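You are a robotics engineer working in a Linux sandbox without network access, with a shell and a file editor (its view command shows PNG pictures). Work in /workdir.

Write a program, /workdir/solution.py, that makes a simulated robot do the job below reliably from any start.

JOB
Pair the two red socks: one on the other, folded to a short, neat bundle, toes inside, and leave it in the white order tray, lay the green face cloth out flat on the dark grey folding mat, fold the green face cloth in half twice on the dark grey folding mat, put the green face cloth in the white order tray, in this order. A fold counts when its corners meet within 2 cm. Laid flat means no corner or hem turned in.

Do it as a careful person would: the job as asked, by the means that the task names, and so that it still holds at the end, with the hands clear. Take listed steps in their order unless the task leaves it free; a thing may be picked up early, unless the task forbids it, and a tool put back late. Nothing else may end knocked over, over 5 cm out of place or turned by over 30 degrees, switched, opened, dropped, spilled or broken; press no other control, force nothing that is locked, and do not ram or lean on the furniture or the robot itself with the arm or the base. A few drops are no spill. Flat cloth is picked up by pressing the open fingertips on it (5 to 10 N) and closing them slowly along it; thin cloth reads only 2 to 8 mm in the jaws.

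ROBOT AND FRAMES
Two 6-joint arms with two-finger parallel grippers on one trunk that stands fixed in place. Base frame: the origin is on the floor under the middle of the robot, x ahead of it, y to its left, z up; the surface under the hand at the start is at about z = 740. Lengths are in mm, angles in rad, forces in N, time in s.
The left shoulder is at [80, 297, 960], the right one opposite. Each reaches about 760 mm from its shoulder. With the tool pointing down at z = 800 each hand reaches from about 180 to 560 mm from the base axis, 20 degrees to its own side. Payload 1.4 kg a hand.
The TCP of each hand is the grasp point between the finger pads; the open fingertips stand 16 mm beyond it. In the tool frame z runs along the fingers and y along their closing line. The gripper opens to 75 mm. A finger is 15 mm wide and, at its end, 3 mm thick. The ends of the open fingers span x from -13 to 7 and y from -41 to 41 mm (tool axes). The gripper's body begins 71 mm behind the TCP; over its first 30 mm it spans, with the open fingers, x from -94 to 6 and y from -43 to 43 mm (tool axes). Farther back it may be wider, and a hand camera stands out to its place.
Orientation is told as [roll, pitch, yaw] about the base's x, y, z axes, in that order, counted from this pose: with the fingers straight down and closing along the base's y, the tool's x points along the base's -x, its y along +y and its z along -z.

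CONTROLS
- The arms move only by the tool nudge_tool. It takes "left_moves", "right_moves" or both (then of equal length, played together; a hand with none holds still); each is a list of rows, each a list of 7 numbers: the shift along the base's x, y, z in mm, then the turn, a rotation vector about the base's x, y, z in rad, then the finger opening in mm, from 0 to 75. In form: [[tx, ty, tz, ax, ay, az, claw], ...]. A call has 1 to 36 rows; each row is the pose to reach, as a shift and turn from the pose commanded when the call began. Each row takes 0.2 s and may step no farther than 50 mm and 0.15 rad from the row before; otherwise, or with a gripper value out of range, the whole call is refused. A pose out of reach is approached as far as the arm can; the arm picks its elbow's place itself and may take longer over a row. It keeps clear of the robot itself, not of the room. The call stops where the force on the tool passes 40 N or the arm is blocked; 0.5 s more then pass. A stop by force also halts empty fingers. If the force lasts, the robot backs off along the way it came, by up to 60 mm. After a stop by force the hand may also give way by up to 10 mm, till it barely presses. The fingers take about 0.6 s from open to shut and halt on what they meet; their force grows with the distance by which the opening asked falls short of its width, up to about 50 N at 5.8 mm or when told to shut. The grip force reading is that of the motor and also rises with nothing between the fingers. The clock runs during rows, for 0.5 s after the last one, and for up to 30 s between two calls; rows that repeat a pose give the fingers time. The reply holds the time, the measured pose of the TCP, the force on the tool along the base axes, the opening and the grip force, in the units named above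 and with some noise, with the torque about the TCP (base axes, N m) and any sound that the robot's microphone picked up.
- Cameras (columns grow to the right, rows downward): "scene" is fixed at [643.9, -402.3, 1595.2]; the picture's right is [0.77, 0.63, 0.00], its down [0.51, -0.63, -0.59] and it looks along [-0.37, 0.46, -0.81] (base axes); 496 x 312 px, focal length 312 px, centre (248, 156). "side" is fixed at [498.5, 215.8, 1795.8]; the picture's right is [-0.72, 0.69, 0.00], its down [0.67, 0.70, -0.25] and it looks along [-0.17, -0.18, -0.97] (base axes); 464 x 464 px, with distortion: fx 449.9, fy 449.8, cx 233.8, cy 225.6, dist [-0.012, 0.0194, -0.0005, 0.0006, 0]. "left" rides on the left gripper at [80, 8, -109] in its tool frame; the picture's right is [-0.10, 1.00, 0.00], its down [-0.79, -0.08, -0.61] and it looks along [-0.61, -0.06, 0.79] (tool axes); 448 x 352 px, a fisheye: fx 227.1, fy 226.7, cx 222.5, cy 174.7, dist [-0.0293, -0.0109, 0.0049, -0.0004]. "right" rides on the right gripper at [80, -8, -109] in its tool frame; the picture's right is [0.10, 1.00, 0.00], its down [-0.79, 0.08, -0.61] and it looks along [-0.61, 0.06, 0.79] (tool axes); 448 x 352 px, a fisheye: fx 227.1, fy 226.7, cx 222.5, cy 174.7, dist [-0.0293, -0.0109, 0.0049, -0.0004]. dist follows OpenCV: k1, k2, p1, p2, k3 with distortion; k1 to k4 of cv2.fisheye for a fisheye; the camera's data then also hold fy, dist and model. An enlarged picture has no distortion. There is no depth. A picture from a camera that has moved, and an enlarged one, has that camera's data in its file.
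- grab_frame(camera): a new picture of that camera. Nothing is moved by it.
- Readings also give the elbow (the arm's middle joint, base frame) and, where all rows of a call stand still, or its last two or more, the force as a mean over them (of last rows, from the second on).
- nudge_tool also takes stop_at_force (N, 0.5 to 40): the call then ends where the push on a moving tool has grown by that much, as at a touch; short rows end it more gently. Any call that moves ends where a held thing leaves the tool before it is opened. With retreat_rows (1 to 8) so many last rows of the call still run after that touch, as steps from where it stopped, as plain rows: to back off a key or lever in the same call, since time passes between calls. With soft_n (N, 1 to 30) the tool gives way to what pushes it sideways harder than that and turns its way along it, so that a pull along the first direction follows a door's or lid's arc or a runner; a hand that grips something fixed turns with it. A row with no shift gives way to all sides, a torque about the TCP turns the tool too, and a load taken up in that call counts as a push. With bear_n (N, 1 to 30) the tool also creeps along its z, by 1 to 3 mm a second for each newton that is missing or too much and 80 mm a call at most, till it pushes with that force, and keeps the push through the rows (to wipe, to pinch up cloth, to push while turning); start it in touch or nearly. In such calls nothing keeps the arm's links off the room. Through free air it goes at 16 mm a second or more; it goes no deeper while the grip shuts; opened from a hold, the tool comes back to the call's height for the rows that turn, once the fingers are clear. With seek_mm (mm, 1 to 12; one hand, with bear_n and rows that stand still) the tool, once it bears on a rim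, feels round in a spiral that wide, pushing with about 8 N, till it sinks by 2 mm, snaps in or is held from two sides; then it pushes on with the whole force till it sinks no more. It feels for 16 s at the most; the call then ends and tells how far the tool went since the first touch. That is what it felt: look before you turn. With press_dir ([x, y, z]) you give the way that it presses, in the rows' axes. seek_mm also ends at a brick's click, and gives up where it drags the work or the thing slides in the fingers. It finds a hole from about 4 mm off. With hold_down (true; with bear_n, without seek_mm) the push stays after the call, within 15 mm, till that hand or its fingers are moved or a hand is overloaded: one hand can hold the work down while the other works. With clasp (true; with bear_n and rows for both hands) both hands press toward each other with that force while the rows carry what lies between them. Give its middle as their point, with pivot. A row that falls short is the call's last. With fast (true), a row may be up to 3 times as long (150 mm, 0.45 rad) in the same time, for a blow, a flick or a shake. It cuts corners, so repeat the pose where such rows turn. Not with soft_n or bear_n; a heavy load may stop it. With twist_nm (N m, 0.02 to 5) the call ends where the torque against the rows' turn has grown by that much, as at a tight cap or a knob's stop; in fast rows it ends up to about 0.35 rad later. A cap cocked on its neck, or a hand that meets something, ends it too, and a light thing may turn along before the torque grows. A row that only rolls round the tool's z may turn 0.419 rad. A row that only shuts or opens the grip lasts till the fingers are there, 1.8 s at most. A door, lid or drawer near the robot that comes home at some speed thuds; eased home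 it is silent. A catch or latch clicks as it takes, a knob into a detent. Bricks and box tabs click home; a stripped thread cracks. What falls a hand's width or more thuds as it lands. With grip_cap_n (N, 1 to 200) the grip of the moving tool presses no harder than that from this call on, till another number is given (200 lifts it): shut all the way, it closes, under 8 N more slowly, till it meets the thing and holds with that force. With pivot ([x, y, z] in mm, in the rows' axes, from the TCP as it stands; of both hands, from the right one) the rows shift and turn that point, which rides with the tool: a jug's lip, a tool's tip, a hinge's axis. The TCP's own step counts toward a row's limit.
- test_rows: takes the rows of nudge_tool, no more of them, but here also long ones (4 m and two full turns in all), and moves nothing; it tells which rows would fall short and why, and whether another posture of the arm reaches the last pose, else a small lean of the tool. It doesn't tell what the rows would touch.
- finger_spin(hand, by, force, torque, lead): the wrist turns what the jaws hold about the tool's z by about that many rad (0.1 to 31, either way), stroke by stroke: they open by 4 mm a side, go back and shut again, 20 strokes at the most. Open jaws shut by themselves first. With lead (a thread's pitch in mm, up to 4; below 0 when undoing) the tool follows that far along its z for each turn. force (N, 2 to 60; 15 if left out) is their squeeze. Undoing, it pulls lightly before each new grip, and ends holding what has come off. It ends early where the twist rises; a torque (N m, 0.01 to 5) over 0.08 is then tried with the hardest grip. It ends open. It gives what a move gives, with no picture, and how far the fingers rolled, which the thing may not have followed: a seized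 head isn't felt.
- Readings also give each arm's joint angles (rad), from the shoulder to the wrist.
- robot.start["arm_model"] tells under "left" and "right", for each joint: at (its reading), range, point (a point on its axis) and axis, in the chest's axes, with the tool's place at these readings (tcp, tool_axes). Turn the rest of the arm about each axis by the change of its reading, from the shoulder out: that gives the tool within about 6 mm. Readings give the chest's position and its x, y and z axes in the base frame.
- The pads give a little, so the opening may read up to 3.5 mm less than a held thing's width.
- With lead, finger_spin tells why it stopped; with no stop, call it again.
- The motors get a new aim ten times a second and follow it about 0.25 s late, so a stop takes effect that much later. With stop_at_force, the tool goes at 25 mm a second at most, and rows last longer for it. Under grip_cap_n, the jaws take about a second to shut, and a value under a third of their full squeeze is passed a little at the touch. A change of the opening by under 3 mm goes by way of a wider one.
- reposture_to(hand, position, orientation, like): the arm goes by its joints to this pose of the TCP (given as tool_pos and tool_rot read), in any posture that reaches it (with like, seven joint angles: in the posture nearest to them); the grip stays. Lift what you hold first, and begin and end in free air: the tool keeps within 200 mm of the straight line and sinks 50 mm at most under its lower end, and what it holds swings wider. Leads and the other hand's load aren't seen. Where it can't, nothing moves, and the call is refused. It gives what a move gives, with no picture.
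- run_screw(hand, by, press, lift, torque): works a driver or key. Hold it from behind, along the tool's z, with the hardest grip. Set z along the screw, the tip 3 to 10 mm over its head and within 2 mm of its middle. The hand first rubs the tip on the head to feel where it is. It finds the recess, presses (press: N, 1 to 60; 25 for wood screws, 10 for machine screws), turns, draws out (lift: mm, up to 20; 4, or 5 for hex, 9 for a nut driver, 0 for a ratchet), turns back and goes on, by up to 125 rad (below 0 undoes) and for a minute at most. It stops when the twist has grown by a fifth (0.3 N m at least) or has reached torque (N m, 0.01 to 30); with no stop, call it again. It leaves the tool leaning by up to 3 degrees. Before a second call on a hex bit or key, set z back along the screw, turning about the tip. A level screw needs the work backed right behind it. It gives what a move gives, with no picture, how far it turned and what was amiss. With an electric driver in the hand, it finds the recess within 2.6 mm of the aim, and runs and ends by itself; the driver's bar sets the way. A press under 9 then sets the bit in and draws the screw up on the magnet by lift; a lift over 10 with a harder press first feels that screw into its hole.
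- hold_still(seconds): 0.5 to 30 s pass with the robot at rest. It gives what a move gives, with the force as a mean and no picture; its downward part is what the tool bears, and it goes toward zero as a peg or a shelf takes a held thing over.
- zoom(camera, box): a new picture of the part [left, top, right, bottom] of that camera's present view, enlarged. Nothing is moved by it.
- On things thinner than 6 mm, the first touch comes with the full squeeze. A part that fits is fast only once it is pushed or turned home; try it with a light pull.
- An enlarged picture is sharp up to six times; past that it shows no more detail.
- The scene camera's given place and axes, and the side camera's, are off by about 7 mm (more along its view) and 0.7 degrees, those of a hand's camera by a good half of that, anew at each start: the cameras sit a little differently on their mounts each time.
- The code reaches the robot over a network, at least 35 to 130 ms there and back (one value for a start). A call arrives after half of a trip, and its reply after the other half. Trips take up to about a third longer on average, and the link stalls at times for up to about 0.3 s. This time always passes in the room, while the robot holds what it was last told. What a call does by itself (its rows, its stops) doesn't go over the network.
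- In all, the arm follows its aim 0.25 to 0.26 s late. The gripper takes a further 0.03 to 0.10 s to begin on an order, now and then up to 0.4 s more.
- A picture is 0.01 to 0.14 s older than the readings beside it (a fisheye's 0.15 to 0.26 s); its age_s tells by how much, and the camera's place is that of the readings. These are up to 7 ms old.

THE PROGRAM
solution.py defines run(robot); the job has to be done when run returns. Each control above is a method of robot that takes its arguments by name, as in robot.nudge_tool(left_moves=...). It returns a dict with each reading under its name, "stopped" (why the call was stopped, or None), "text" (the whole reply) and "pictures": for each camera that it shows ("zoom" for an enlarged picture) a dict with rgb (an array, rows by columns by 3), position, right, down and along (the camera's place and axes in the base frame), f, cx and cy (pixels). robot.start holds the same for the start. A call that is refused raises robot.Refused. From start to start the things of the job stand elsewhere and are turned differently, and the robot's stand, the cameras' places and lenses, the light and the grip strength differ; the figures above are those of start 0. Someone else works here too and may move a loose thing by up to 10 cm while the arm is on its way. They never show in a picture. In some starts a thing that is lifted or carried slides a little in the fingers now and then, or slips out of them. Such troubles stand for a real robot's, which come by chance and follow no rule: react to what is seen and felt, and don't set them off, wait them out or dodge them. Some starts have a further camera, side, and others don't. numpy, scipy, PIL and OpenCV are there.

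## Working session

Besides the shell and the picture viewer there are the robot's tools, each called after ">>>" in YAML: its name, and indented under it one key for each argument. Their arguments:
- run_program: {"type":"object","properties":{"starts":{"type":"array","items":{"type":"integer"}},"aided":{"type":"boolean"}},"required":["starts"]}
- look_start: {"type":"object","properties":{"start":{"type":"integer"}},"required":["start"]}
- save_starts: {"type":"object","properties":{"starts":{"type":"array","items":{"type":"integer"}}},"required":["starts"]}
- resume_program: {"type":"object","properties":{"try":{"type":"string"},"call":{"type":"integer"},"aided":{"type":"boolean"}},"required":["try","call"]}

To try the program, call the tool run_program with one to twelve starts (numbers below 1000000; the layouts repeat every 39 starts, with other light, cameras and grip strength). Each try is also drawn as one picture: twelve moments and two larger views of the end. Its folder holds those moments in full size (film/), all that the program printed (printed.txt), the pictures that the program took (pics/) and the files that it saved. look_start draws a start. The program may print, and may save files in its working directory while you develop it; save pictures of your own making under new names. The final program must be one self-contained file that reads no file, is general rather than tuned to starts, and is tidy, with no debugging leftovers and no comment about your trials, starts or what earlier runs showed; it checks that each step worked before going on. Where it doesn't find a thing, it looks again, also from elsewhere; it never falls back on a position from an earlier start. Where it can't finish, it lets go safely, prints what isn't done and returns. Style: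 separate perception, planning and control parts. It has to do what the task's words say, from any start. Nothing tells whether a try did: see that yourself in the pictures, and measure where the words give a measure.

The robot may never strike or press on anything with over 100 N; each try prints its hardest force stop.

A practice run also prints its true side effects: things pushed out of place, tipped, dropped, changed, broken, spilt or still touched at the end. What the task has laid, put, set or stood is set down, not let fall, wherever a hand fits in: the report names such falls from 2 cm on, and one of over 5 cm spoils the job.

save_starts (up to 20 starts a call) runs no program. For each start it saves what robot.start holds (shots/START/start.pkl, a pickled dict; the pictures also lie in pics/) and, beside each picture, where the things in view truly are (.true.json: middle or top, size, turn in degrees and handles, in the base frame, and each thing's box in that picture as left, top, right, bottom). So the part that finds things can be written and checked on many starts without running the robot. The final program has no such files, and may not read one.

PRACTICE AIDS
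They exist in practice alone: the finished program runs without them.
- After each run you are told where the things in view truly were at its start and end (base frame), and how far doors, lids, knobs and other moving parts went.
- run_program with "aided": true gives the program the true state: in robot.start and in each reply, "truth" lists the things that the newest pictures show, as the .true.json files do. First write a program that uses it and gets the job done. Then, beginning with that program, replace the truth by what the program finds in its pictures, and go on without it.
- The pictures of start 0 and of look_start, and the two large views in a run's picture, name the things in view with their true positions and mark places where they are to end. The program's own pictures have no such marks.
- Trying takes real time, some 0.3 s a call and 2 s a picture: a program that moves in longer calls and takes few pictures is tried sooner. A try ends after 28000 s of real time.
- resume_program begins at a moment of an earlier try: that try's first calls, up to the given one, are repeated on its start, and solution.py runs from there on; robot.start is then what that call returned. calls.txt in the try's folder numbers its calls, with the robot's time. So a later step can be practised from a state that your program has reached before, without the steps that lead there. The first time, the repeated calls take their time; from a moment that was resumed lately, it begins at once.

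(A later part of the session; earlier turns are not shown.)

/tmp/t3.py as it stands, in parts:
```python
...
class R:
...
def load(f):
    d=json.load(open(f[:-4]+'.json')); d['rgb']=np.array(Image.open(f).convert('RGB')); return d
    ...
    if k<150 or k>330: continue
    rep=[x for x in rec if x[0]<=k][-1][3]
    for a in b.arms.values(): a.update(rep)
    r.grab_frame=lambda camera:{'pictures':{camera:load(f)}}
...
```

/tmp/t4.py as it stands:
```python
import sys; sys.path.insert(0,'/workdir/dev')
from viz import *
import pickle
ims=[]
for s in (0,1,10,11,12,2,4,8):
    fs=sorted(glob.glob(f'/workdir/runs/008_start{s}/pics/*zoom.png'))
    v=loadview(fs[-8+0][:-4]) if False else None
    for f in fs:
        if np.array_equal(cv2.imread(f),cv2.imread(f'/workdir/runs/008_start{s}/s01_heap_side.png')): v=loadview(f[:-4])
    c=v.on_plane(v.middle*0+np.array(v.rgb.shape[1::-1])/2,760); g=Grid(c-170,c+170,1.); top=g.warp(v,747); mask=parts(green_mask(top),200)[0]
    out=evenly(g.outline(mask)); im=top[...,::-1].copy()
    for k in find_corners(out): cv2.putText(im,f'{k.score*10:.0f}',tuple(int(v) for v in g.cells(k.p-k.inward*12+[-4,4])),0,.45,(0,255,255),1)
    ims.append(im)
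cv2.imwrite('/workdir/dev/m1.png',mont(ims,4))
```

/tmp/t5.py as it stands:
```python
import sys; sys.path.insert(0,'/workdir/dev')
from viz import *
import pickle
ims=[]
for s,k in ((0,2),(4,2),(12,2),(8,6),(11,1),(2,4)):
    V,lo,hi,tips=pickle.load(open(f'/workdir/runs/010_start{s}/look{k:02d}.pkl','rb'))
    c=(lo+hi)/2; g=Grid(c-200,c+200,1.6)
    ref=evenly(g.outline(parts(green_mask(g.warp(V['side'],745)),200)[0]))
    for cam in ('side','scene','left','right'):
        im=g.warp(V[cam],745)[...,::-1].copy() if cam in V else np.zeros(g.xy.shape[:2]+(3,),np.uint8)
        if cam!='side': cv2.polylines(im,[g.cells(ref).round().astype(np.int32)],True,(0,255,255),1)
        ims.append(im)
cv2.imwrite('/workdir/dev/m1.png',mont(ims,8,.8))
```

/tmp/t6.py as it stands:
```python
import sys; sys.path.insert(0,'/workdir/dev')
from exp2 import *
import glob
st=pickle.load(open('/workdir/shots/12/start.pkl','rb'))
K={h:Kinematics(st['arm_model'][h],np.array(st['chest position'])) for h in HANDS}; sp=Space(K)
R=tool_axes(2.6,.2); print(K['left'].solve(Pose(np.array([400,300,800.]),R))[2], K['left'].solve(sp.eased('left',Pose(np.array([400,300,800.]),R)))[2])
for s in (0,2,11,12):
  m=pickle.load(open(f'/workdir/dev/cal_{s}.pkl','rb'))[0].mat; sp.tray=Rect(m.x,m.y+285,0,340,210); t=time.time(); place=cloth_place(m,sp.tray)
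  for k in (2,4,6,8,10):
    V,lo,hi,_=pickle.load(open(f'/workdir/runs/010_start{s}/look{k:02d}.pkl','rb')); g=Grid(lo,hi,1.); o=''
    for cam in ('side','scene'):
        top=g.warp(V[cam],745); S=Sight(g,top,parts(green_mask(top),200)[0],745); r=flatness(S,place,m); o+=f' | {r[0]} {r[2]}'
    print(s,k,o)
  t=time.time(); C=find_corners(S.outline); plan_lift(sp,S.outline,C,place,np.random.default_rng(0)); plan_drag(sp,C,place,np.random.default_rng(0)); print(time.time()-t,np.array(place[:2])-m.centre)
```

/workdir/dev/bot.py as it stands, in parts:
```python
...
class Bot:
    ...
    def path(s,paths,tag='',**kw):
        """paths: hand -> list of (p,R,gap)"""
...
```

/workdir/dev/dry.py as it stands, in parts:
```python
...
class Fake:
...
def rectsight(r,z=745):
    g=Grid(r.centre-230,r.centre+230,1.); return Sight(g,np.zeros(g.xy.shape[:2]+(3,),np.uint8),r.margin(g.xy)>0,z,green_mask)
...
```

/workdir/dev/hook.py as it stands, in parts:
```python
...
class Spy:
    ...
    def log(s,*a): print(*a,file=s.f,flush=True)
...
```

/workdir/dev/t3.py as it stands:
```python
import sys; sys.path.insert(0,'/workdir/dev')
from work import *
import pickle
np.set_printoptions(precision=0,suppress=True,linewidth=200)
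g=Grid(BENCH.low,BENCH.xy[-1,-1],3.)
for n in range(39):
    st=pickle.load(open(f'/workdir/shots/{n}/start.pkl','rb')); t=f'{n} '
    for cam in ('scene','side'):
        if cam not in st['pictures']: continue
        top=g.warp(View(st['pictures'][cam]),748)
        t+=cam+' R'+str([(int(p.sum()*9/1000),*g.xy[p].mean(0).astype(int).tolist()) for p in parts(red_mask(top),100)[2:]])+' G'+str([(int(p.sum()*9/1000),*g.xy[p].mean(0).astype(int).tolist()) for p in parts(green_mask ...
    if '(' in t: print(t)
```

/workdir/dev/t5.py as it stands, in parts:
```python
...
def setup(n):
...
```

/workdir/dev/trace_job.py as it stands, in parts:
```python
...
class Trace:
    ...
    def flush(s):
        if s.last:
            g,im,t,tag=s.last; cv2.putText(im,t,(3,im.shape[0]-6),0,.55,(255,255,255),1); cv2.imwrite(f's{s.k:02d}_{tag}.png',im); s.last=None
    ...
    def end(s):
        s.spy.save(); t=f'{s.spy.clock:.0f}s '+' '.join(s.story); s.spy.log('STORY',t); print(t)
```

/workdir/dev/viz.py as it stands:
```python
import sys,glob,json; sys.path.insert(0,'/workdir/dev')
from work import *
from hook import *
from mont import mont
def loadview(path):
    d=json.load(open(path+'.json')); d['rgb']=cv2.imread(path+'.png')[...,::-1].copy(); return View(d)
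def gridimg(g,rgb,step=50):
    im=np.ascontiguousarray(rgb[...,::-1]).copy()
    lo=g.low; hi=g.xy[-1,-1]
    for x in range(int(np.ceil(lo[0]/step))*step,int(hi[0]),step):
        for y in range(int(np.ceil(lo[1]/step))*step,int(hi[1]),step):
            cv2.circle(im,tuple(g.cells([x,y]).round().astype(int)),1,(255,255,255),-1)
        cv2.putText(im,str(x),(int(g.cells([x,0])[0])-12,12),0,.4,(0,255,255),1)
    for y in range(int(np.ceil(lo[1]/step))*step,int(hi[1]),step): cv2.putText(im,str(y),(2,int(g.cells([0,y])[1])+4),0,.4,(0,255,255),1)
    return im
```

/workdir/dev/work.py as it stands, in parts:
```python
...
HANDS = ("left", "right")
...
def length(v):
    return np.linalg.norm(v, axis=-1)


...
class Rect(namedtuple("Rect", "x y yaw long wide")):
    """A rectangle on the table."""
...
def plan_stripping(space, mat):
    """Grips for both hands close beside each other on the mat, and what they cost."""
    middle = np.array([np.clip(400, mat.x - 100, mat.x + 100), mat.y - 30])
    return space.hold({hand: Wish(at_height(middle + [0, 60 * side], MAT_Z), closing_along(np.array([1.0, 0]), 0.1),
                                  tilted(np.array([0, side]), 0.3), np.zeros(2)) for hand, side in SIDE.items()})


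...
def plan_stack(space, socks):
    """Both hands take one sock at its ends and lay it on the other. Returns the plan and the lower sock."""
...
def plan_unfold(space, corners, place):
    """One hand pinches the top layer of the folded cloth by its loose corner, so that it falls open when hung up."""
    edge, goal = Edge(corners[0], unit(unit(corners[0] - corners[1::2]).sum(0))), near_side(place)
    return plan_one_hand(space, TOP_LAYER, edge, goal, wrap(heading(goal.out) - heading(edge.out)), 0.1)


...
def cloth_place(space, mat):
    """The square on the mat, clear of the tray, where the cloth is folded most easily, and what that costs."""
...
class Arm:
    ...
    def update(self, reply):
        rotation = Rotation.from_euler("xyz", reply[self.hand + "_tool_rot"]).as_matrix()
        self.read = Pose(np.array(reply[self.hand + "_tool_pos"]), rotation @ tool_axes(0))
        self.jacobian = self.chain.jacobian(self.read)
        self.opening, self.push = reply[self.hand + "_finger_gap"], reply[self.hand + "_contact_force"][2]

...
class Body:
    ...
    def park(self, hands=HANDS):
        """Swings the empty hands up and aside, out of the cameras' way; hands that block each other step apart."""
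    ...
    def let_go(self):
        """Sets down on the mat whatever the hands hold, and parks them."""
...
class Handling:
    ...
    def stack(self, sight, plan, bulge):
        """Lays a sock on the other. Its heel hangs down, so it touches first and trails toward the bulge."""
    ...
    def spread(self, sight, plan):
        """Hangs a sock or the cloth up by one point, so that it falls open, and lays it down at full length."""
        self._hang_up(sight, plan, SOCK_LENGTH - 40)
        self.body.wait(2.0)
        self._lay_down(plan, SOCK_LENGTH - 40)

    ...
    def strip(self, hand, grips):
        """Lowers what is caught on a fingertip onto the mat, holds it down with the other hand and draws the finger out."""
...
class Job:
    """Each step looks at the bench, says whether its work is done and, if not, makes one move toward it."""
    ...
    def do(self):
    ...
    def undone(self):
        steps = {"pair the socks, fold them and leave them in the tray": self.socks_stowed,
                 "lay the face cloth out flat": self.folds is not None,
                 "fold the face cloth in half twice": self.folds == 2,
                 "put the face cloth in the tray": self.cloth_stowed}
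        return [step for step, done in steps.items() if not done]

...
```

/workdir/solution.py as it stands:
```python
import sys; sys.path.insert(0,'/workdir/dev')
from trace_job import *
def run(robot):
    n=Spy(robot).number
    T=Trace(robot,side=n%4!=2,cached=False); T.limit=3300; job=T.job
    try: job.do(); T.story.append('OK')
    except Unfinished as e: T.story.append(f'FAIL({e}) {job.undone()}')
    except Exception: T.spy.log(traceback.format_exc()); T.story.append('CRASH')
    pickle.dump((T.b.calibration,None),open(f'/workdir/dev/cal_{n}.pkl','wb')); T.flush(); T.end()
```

View /workdir/dev/m1.png

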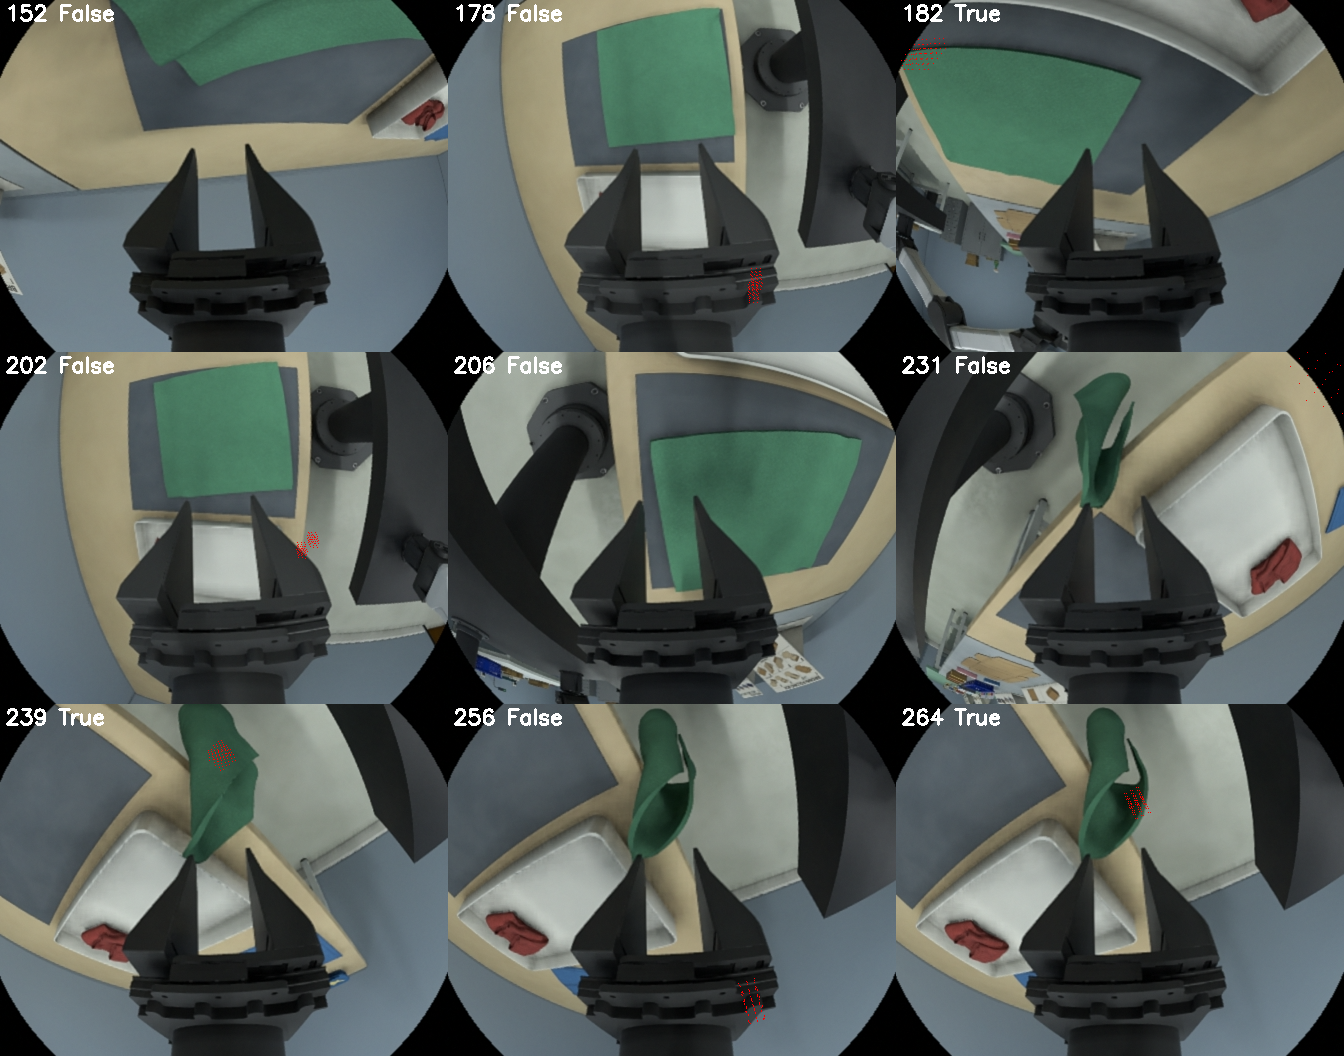

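```bash
cd /workdir; python - <<'EOF'
s=open('/tmp/t3.py').read()
s=s.replace("    rep=[x for x in rec if x[0]<=k][-1][3]\n","""    pos=np.array(load(f)['position'])
    def d(x):
        b.arms['left'].update(x[3]); a=b.arms['left'].read; return length(a.p+a.R@[80,8,-109]-pos)
    rep=min(rec,key=d)[3]
""")
open('/tmp/t3.py','w').write(s)
EOF
python /tmp/t3.py
```

```text
152 False [566.  30. 827.] 32.4
178 True [ 367.  195. 1054.] 39.8
182 True [561. 248. 825.] 33.7
202 True [ 401.  186. 1064.] 39.9
206 True [326. 217. 821.] 33.4
231 True [272. 349. 819.] 39.9
239 True [284. 353. 821.] 33.6
256 True [278. 329. 822.] 33.4
264 True [280. 331. 819.] 32.7
281 True [269. 358. 819.] 39.7
289 True [281. 360. 820.] 33.4
306 True [276. 346. 823.] 33.3
314 True [279. 338. 820.] 32.6
330 True [271. 380. 819.] 39.8
```

View /workdir/dev/m1.png

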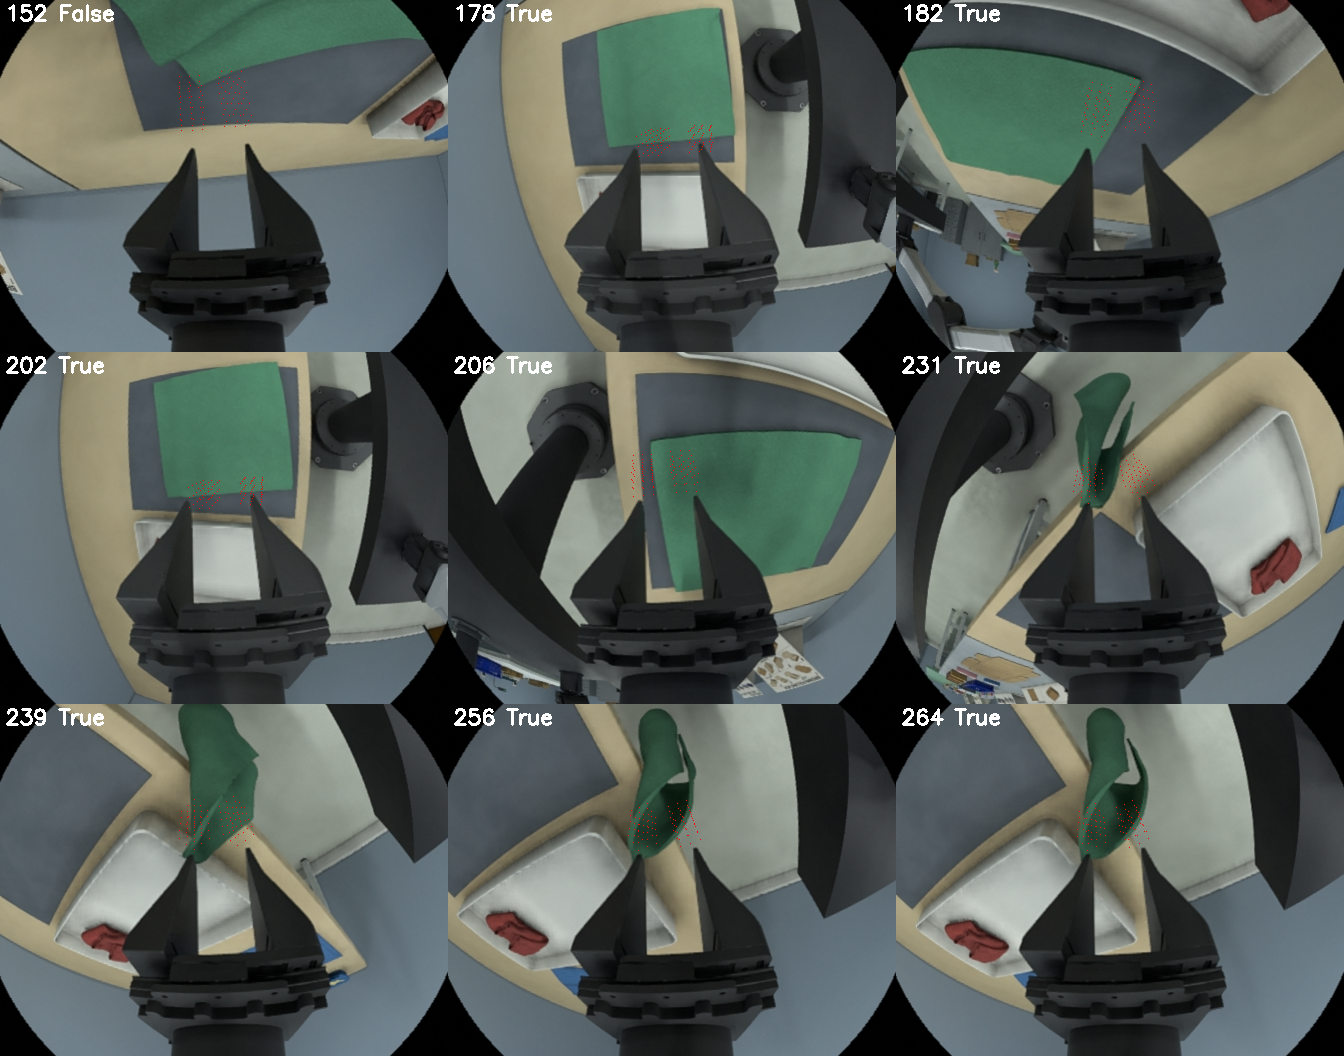

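```bash
cd /workdir; cat > dev/sol_055.py <<'EOF'
import sys; sys.path.insert(0,'/workdir/dev')
from trace_job import *
import work as W
def run(robot):
    n=Spy(robot).number
    T=Trace(robot,side=n%4!=2,cached=False); T.limit=2400; job=T.job
    force={1290:1,1319:2}.get(n); f0=W.is_folded; st={'left':1}
    def f(sight,corners,folds,slack=0.0):
        r=f0(sight,corners,folds,slack)
        if r and folds==force and st['left']: st['left']=0; T.story.append('REJECT'); return False
        return r
    W.is_folded=f
    sn=job.eyes.snagged; ff=job.eyes._fabric_at_fingers
    def ff2(h):
        r=ff(h)
        if r: T.spy.log('fabric at',h)
        return r
    job.eyes._fabric_at_fingers=ff2
    if n==1299:
        m0=job.eyes.mat
        def m():
            m0(); q=[True]
            job.eyes._fabric_at_fingers=lambda h:q.pop() if q else ff2(h)
            T.spy.log('snagged',sn('left')); job.eyes._fabric_at_fingers=ff2
            try: job.handling.strip('left',plan_stripping(job.space,job.mat)[0]); T.story.append('strip')
            except Setback as e: T.story.append(f'strip!{e}'); job.body.let_go()
        job.eyes.mat=m
    try: job.do(); T.story.append('OK')
    except Unfinished as e: T.story.append(f'FAIL({e}) {job.undone()}')
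    except Exception: T.spy.log(traceback.format_exc()); T.story.append('CRASH')
    pickle.dump((T.b.calibration,None),open(f'/workdir/dev/cal_{n}.pkl','wb')); T.flush(); T.end()
EOF
cp dev/sol_055.py solution.py; cat >> /tmp/t4.py <<'EOF'
import sys; sys.path.insert(0,'/workdir/dev')
from dry import *
for n in (3,12,21):
    sp,mat,tray,S,socks=setup(n); F=Fake(n); job=Job(F); b=F.body=job.body; b.space.tray=tray; sp=b.space; Hd=job.handling
    job.eyes.recheck=lambda s,g:g; job.eyes.tray_shift=lambda:0.; b.park(); F.bad=[]
    for h in HANDS: F.tag='strip'+h; Hd.strip(h,plan_stripping(sp,mat)[0])
    pl=cloth_place(sp,mat)[0]
    for r in (Rect(*(pl.centre-[70,0]),0,139,284),Rect(*(pl.centre-[70,70]),0,142,146)):
        P=plan_unfold(sp,r.corners,pl); F.tag='unfold'; print(P.cost,P.first)
        if P.first: Hd.spread(rectsight(r),P)
    P,low=plan_stack(sp,socks); F.tag='stack'; Hd.stack(S[0],P,low.bulge); print(P.cost,P.first)
    print(n,set(F.bad))
EOF
python /tmp/t4.py
```

```text
Traceback (most recent call last):
  File "/tmp/t4.py", line 2, in <module>
    from viz import *
  File "/workdir/dev/viz.py", line 4, in <module>
    from mont import mont
  File "/workdir/dev/mont.py", line 3, in <module>
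    h=int(sys.argv[1]); per=int(os.environ.get('PER',99)); R=[]
          ~~~~~~~~^^^
IndexError: list index out of range
```

```bash
cd /workdir; tail -n 13 /tmp/t4.py | sed -n '/^import sys; sys.path.insert(0,.\/workdir\/dev.)$/,$p' > /tmp/t6.py; head -3 /tmp/t6.py; python /tmp/t6.py 2>&1 | sed 's/np.float64//g; s/array//g'
```

```text
import sys; sys.path.insert(0,'/workdir/dev')
from dry import *
for n in (3,12,21):
0.05004100699077886 {'left': Grip(p=([307., -15., 742.]), yaw=(-0.7853981633974483), lean=(0.07000000000000006), tilt=([ 0., -0.,  0.]))}
0.05188591393473123 {'left': Grip(p=([306., -16., 742.]), yaw=(-0.7853981633974483), lean=(0.07000000000000006), tilt=([ 0., -0.,  0.]))}
1.8139620788579578 {'left': Grip(p=([320., 198., 742.]), yaw=(0.0), lean=(0.07000000000000006), tilt=([-0.,  0.,  0.])), 'right': Grip(p=([207., -15., 742.]), yaw=(-0.6981317007977318), lean=(-0.56), tilt=([ 0., -0.,  0.]))}
3 {'stripright:l bench-18@[375. 131. 724.]row0of4', 'stripright:l bench-18@[375. 131. 724.]row4of5'}
0.00858093834856545 {'left': Grip(p=([355.,  27., 742.]), yaw=(-0.7853981633974483), lean=(0.07000000000000006), tilt=([ 0., -0.,  0.]))}
0.008577343893573878 {'left': Grip(p=([354.,  26., 742.]), yaw=(-0.7853981633974483), lean=(0.07000000000000006), tilt=([ 0., -0.,  0.]))}
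1.0283256464127857 {'left': Grip(p=([631., 232., 742.]), yaw=(-0.08726646259971647), lean=(0.42000000000000004), tilt=([-0.,  0.,  0.])), 'right': Grip(p=([515.,  20., 742.]), yaw=(2.356194490192345), lean=(0.0), tilt=([ 0., -0.,  0.]))}
12 {'stripright:l bench-15@[377. 177. 728.]row0of4', 'stack:l bench-6@[415. 279. 724.]row10of17', 'stripright:l bench-15@[377. 177. 728.]row4of5', 'stack:r slack-0.02@[517.  27. 759.]'}
0.12496682436969675 {'right': Grip(p=([ 307., -165.,  742.]), yaw=(2.2689280275926285), lean=(0.07000000000000006), tilt=([ 0., -0.,  0.]))}
0.13025492675951617 {'right': Grip(p=([ 306., -166.,  742.]), yaw=(2.2689280275926285), lean=(0.07000000000000006), tilt=([ 0., -0.,  0.]))}
2.386717058448335 {'left': Grip(p=([314.,  50., 742.]), yaw=(0.0), lean=(0.07000000000000006), tilt=([-0., -0.,  0.])), 'right': Grip(p=([ 207., -171.,  742.]), yaw=(-0.3490658503988659), lean=(-0.49000000000000005), tilt=([ 0., -0.,  0.]))}
21 {'stripright:l bench-20@[368.  -4. 704.]row0of5', 'stripright:l bench-20@[368.  -4. 704.]row4of5'}
```

>>> run_program:
  starts: [1308,1290,1319,1299]

```text
start 1308: the program ran to its end; ended at 451 s after 282 calls; force stops 0; side effects: none; picture: runs/055_start1308/film.png
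truly, at the start (base frame, mm): white order tray top [498.0, 227.0, 744.0], turned -89.0 degrees; red sock middle [287.0, -70.0, 746.0]; red sock middle [437.0, -90.0, 746.0]; green face cloth middle [309.0, -353.0, 760.0]; dark grey folding mat top [350.0, -70.0, 742.0], turned 90.0 degrees; white order tray middle [498.0, 227.0, 760.0], turned 91.0 degrees; brown folding box lid flap middle [330.0, -557.0, 741.0], turned to 0.0 degrees (shut 90.0, open 0.0); brown folding box lid middle [330.0, -650.0, 741.0], turned to 0.0 degrees (shut 90.0, open 0.0); brown folding box left lid wing middle [228.0, -647.0, 741.0], turned to 0.0 degrees (shut 90.0, open 0.0)
truly, at the end (base frame, mm): white order tray top [498.0, 227.0, 744.0], turned -89.0 degrees; red sock middle [591.0, 259.0, 761.0]; red sock middle [595.0, 255.0, 761.0]; green face cloth middle [426.0, 226.0, 757.0]; dark grey folding mat top [350.0, -70.0, 742.0], turned 90.0 degrees; brown folding box lid flap middle [330.0, -557.0, 741.0], turned to 0.0 degrees (shut 90.0, open 0.0); brown folding box left lid wing middle [228.0, -647.0, 741.0], turned to 0.0 degrees (shut 90.0, open 0.0); brown folding box lid middle [330.0, -650.0, 741.0], turned to 0.0 degrees (shut 90.0, open 0.0); blue t-shirt middle [404.0, 620.0, 742.0]; brown folding box right lid wing middle [432.0, -647.0, 741.0], turned to 0.0 degrees (shut 90.0, open 0.0); brown folding box left back ear middle [217.0, -749.0, 741.0], turned to 0.0 degrees (shut 90.0, open 0.0); brown folding box back wall middle [330.0, -748.0, 741.0], turned to -0.0 degrees (shut 90.0, open 0.0); brown folding box right back ear middle [443.0, -749.0, 741.0], turned to 0.0 degrees (shut 90.0, open 0.0); brown folding box left side middle [217.0, -852.0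, 741.0], turned to -0.0 degrees (shut 90.0, open 0.0); brown folding box middle [330.0, -852.0, 741.0], turned 0.0 degrees; white order tray middle [498.0, 227.0, 760.0], turned 91.0 degrees
truly, parts that move: brown folding box lid flap turns from 90 (shut) to 0 (open) degrees: 0 at the start, 0 to 0 on the way, 0 at the end; brown folding box lid turns from 90 (shut) to 0 (open) degrees: 0 at the start, 0 to 0 on the way, 0 at the end; brown folding box left lid wing turns from 90 (shut) to 0 (open) degrees: 0 at the start, 0 to 0 on the way, 0 at the end; brown folding box right lid wing turns from 90 (shut) to 0 (open) degrees: 0 at the start, 0 to 0 on the way, 0 at the end; brown folding box left back ear turns from 90 (shut) to 0 (open) degrees: 0 at the start, 0 to 0 on the way, 0 at the end; brown folding box back wall turns from 90 (shut) to 0 (open) degrees: -0 at the start, -0 to -0 on the way, -0 at the end; brown folding box right back ear turns from 90 (shut) to 0 (open) degrees: 0 at the start, 0 to 0 on the way, 0 at the end; brown folding box left side turns from 90 (shut) to 0 (open) degrees: -0 at the start, -0 to -0 on the way, -0 at the end
450s stack toe cuff stow drag lay_out lay_out f1 f2 draw_in OK

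start 1290: the program ran to its end; ended at 506 s after 338 calls; force stops 0; side effects: none; picture: runs/055_start1290/film.png
truly, at the start (base frame, mm): white order tray top [431.0, 366.0, 744.0], turned -89.0 degrees; red sock middle [287.0, 80.0, 746.0]; red sock middle [437.0, 60.0, 746.0]; green face cloth middle [378.0, -203.0, 760.0]; dark grey folding mat top [350.0, 80.0, 742.0], turned 90.0 degrees; white order tray middle [431.0, 366.0, 760.0], turned 91.0 degrees; brown folding box lid flap middle [330.0, -407.0, 741.0], turned to 0.0 degrees (shut 90.0, open 0.0)
truly, at the end (base frame, mm): white order tray top [431.0, 366.0, 744.0], turned -89.0 degrees; red sock middle [501.0, 372.0, 760.0]; red sock middle [509.0, 373.0, 761.0]; green face cloth middle [335.0, -1.0, 755.0]; dark grey folding mat top [350.0, 80.0, 742.0], turned 90.0 degrees; brown folding box left lid wing middle [228.0, -497.0, 741.0], turned to 0.0 degrees (shut 90.0, open 0.0); brown folding box lid middle [330.0, -500.0, 741.0], turned to 0.0 degrees (shut 90.0, open 0.0); brown folding box lid flap middle [330.0, -407.0, 741.0], turned to 0.0 degrees (shut 90.0, open 0.0); brown folding box left back ear middle [217.0, -599.0, 741.0], turned to 0.0 degrees (shut 90.0, open 0.0); brown folding box back wall middle [330.0, -598.0, 741.0], turned to -0.0 degrees (shut 90.0, open 0.0); brown folding box right lid wing middle [432.0, -497.0, 741.0], turned to 0.0 degrees (shut 90.0, open 0.0); brown folding box right back ear middle [443.0, -599.0, 741.0], turned to 0.0 degrees (shut 90.0, open 0.0); white order tray middle [431.0, 366.0, 760.0], turned 91.0 degrees; brown folding box left side middle [217.0, -702.0, 741.0], turned to -0.0 degrees (shut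 90.0, open 0.0); brown folding box middle [330.0, -702.0, 741.0], turned 0.0 degrees; brown folding box right side middle [443.0, -702.0, 741.0], turned to -0.0 degrees (shut 90.0, open 0.0)
truly, parts that move: brown folding box lid flap turns from 90 (shut) to 0 (open) degrees: 0 at the start, 0 to 0 on the way, 0 at the end; brown folding box left lid wing turns from 90 (shut) to 0 (open) degrees: 0 at the start, 0 to 0 on the way, 0 at the end; brown folding box lid turns from 90 (shut) to 0 (open) degrees: 0 at the start, 0 to 0 on the way, 0 at the end; brown folding box left back ear turns from 90 (shut) to 0 (open) degrees: 0 at the start, 0 to 0 on the way, 0 at the end; brown folding box back wall turns from 90 (shut) to 0 (open) degrees: -0 at the start, -0 to -0 on the way, -0 at the end; brown folding box right lid wing turns from 90 (shut) to 0 (open) degrees: 0 at the start, 0 to 0 on the way, 0 at the end; brown folding box right back ear turns from 90 (shut) to 0 (open) degrees: 0 at the start, 0 to 0 on the way, 0 at the end; brown folding box left side turns from 90 (shut) to 0 (open) degrees: -0 at the start, -0 to -0 on the way, -0 at the end
506s stack !not in the stack toe cuff stow drag lay_out f1 REJECT spread !not in the lay_out lay_out f1 f2 FAIL(time) ['fold the face cloth in half twice', 'put the face cloth in the tray']

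start 1319: the program ran to its end; ended at 592 s after 384 calls; force stops 0; side effects: none; picture: runs/055_start1319/film.png
truly, at the start (base frame, mm): white order tray top [405.0, 348.0, 745.0], turned 92.0 degrees; red sock middle [287.0, 80.0, 746.0]; red sock middle [437.0, 60.0, 746.0]; green face cloth middle [308.0, -210.0, 758.0]; dark grey folding mat top [350.0, 80.0, 742.0], turned 90.0 degrees; white order tray middle [405.0, 348.0, 761.0], turned -88.0 degrees; brown folding box lid flap middle [330.0, -407.0, 741.0], turned to 0.0 degrees (shut 90.0, open 0.0)
truly, at the end (base frame, mm): white order tray top [405.0, 348.0, 745.0], turned 92.0 degrees; red sock middle [490.0, 366.0, 761.0]; red sock middle [487.0, 360.0, 760.0]; green face cloth middle [331.0, -3.0, 755.0]; dark grey folding mat top [350.0, 80.0, 742.0], turned 90.0 degrees; brown folding box left lid wing middle [228.0, -497.0, 741.0], turned to 0.0 degrees (shut 90.0, open 0.0); brown folding box lid middle [330.0, -500.0, 741.0], turned to 0.0 degrees (shut 90.0, open 0.0); brown folding box left back ear middle [217.0, -599.0, 741.0], turned to 0.0 degrees (shut 90.0, open 0.0); brown folding box lid flap middle [330.0, -407.0, 741.0], turned to 0.0 degrees (shut 90.0, open 0.0); brown folding box back wall middle [330.0, -598.0, 741.0], turned to -0.0 degrees (shut 90.0, open 0.0); brown folding box right lid wing middle [432.0, -497.0, 741.0], turned to 0.0 degrees (shut 90.0, open 0.0); white order tray middle [405.0, 348.0, 761.0], turned -88.0 degrees; brown folding box left side middle [217.0, -702.0, 741.0], turned to -0.0 degrees (shut 90.0, open 0.0); brown folding box right back ear middle [443.0, -599.0, 741.0], turned to 0.0 degrees (shut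 90.0, open 0.0); brown folding box middle [330.0, -702.0, 741.0], turned 0.0 degrees; brown folding box right side middle [443.0, -702.0, 741.0], turned to -0.0 degrees (shut 90.0, open 0.0)
truly, parts that move: brown folding box lid flap turns from 90 (shut) to 0 (open) degrees: 0 at the start, 0 to 0 on the way, 0 at the end; brown folding box left lid wing turns from 90 (shut) to 0 (open) degrees: 0 at the start, 0 to 0 on the way, 0 at the end; brown folding box lid turns from 90 (shut) to 0 (open) degrees: 0 at the start, 0 to 0 on the way, 0 at the end; brown folding box left back ear turns from 90 (shut) to 0 (open) degrees: 0 at the start, 0 to 0 on the way, 0 at the end; brown folding box back wall turns from 90 (shut) to 0 (open) degrees: -0 at the start, -0 to -0 on the way, -0 at the end; brown folding box right lid wing turns from 90 (shut) to 0 (open) degrees: 0 at the start, 0 to 0 on the way, 0 at the end; brown folding box left side turns from 90 (shut) to 0 (open) degrees: -0 at the start, -0 to -0 on the way, -0 at the end; brown folding box right back ear turns from 90 (shut) to 0 (open) degrees: 0 at the start, 0 to 0 on the way, 0 at the end
592s stack !not in the stack toe cuff stow drag lay_out f1 spread !stopped in row 3 (left h lay_out lay_out lay_out lay_out f1 f2 FAIL(time) ['fold the face cloth in half twice', 'put the face cloth in the tray']

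start 1299: the program ran to its end; ended at 485 s after 322 calls; force stops 0; side effects: none; picture: runs/055_start1299/film.png
truly, at the start (base frame, mm): white order tray top [500.0, 415.0, 744.0], turned 90.0 degrees; red sock middle [437.0, 130.0, 746.0]; red sock middle [587.0, 110.0, 746.0]; green face cloth middle [494.0, -138.0, 759.0]; dark grey folding mat top [500.0, 130.0, 742.0], turned 90.0 degrees; white order tray middle [500.0, 415.0, 760.0], turned -90.0 degrees; brown folding box lid flap middle [480.0, -357.0, 741.0], turned to 0.0 degrees (shut 90.0, open 0.0)
truly, at the end (base frame, mm): white order tray top [500.0, 415.0, 744.0], turned 90.0 degrees; red sock middle [588.0, 416.0, 759.0]; red sock middle [588.0, 415.0, 757.0]; green face cloth middle [432.0, 416.0, 757.0]; dark grey folding mat top [500.0, 130.0, 742.0], turned 90.0 degrees; brown folding box left back ear middle [367.0, -549.0, 741.0], turned to 0.0 degrees (shut 90.0, open 0.0); brown folding box left lid wing middle [378.0, -447.0, 741.0], turned to 0.0 degrees (shut 90.0, open 0.0); brown folding box left side middle [367.0, -652.0, 741.0], turned to -0.0 degrees (shut 90.0, open 0.0); brown folding box back wall middle [480.0, -548.0, 741.0], turned to -0.0 degrees (shut 90.0, open 0.0); brown folding box lid middle [480.0, -450.0, 741.0], turned to 0.0 degrees (shut 90.0, open 0.0); white order tray middle [500.0, 415.0, 760.0], turned -90.0 degrees; brown folding box lid flap middle [480.0, -357.0, 741.0], turned to 0.0 degrees (shut 90.0, open 0.0); brown folding box middle [480.0, -652.0, 741.0], turned 0.0 degrees; brown folding box left front ear middle [367.0, -754.0, 741.0], turned to -0.0 degrees (shut 90.0, open 0.0); brown folding box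 right lid wing middle [582.0, -447.0, 741.0], turned to 0.0 degrees (shut 90.0, open 0.0); brown folding box front wall middle [480.0, -755.0, 741.0], turned to -0.0 degrees (shut 90.0, open 0.0)
truly, parts that move: brown folding box lid flap turns from 90 (shut) to 0 (open) degrees: 0 at the start, 0 to 0 on the way, 0 at the end; brown folding box left back ear turns from 90 (shut) to 0 (open) degrees: 0 at the start, 0 to 0 on the way, 0 at the end; brown folding box left lid wing turns from 90 (shut) to 0 (open) degrees: 0 at the start, 0 to 0 on the way, 0 at the end; brown folding box left side turns from 90 (shut) to 0 (open) degrees: -0 at the start, -0 to -0 on the way, -0 at the end; brown folding box lid turns from 90 (shut) to 0 (open) degrees: 0 at the start, 0 to 0 on the way, 0 at the end; brown folding box back wall turns from 90 (shut) to 0 (open) degrees: -0 at the start, -0 to -0 on the way, -0 at the end; brown folding box left front ear turns from 90 (shut) to 0 (open) degrees: -0 at the start, -0 to -0 on the way, -0 at the end; brown folding box right lid wing turns from 90 (shut) to 0 (open) degrees: 0 at the start, 0 to 0 on the way, 0 at the end
484s stack toe cuff stow strip drag lay_out !not in the lay_out !not in the lay_out !not in the lay_out f1 f2 draw_in OK
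```

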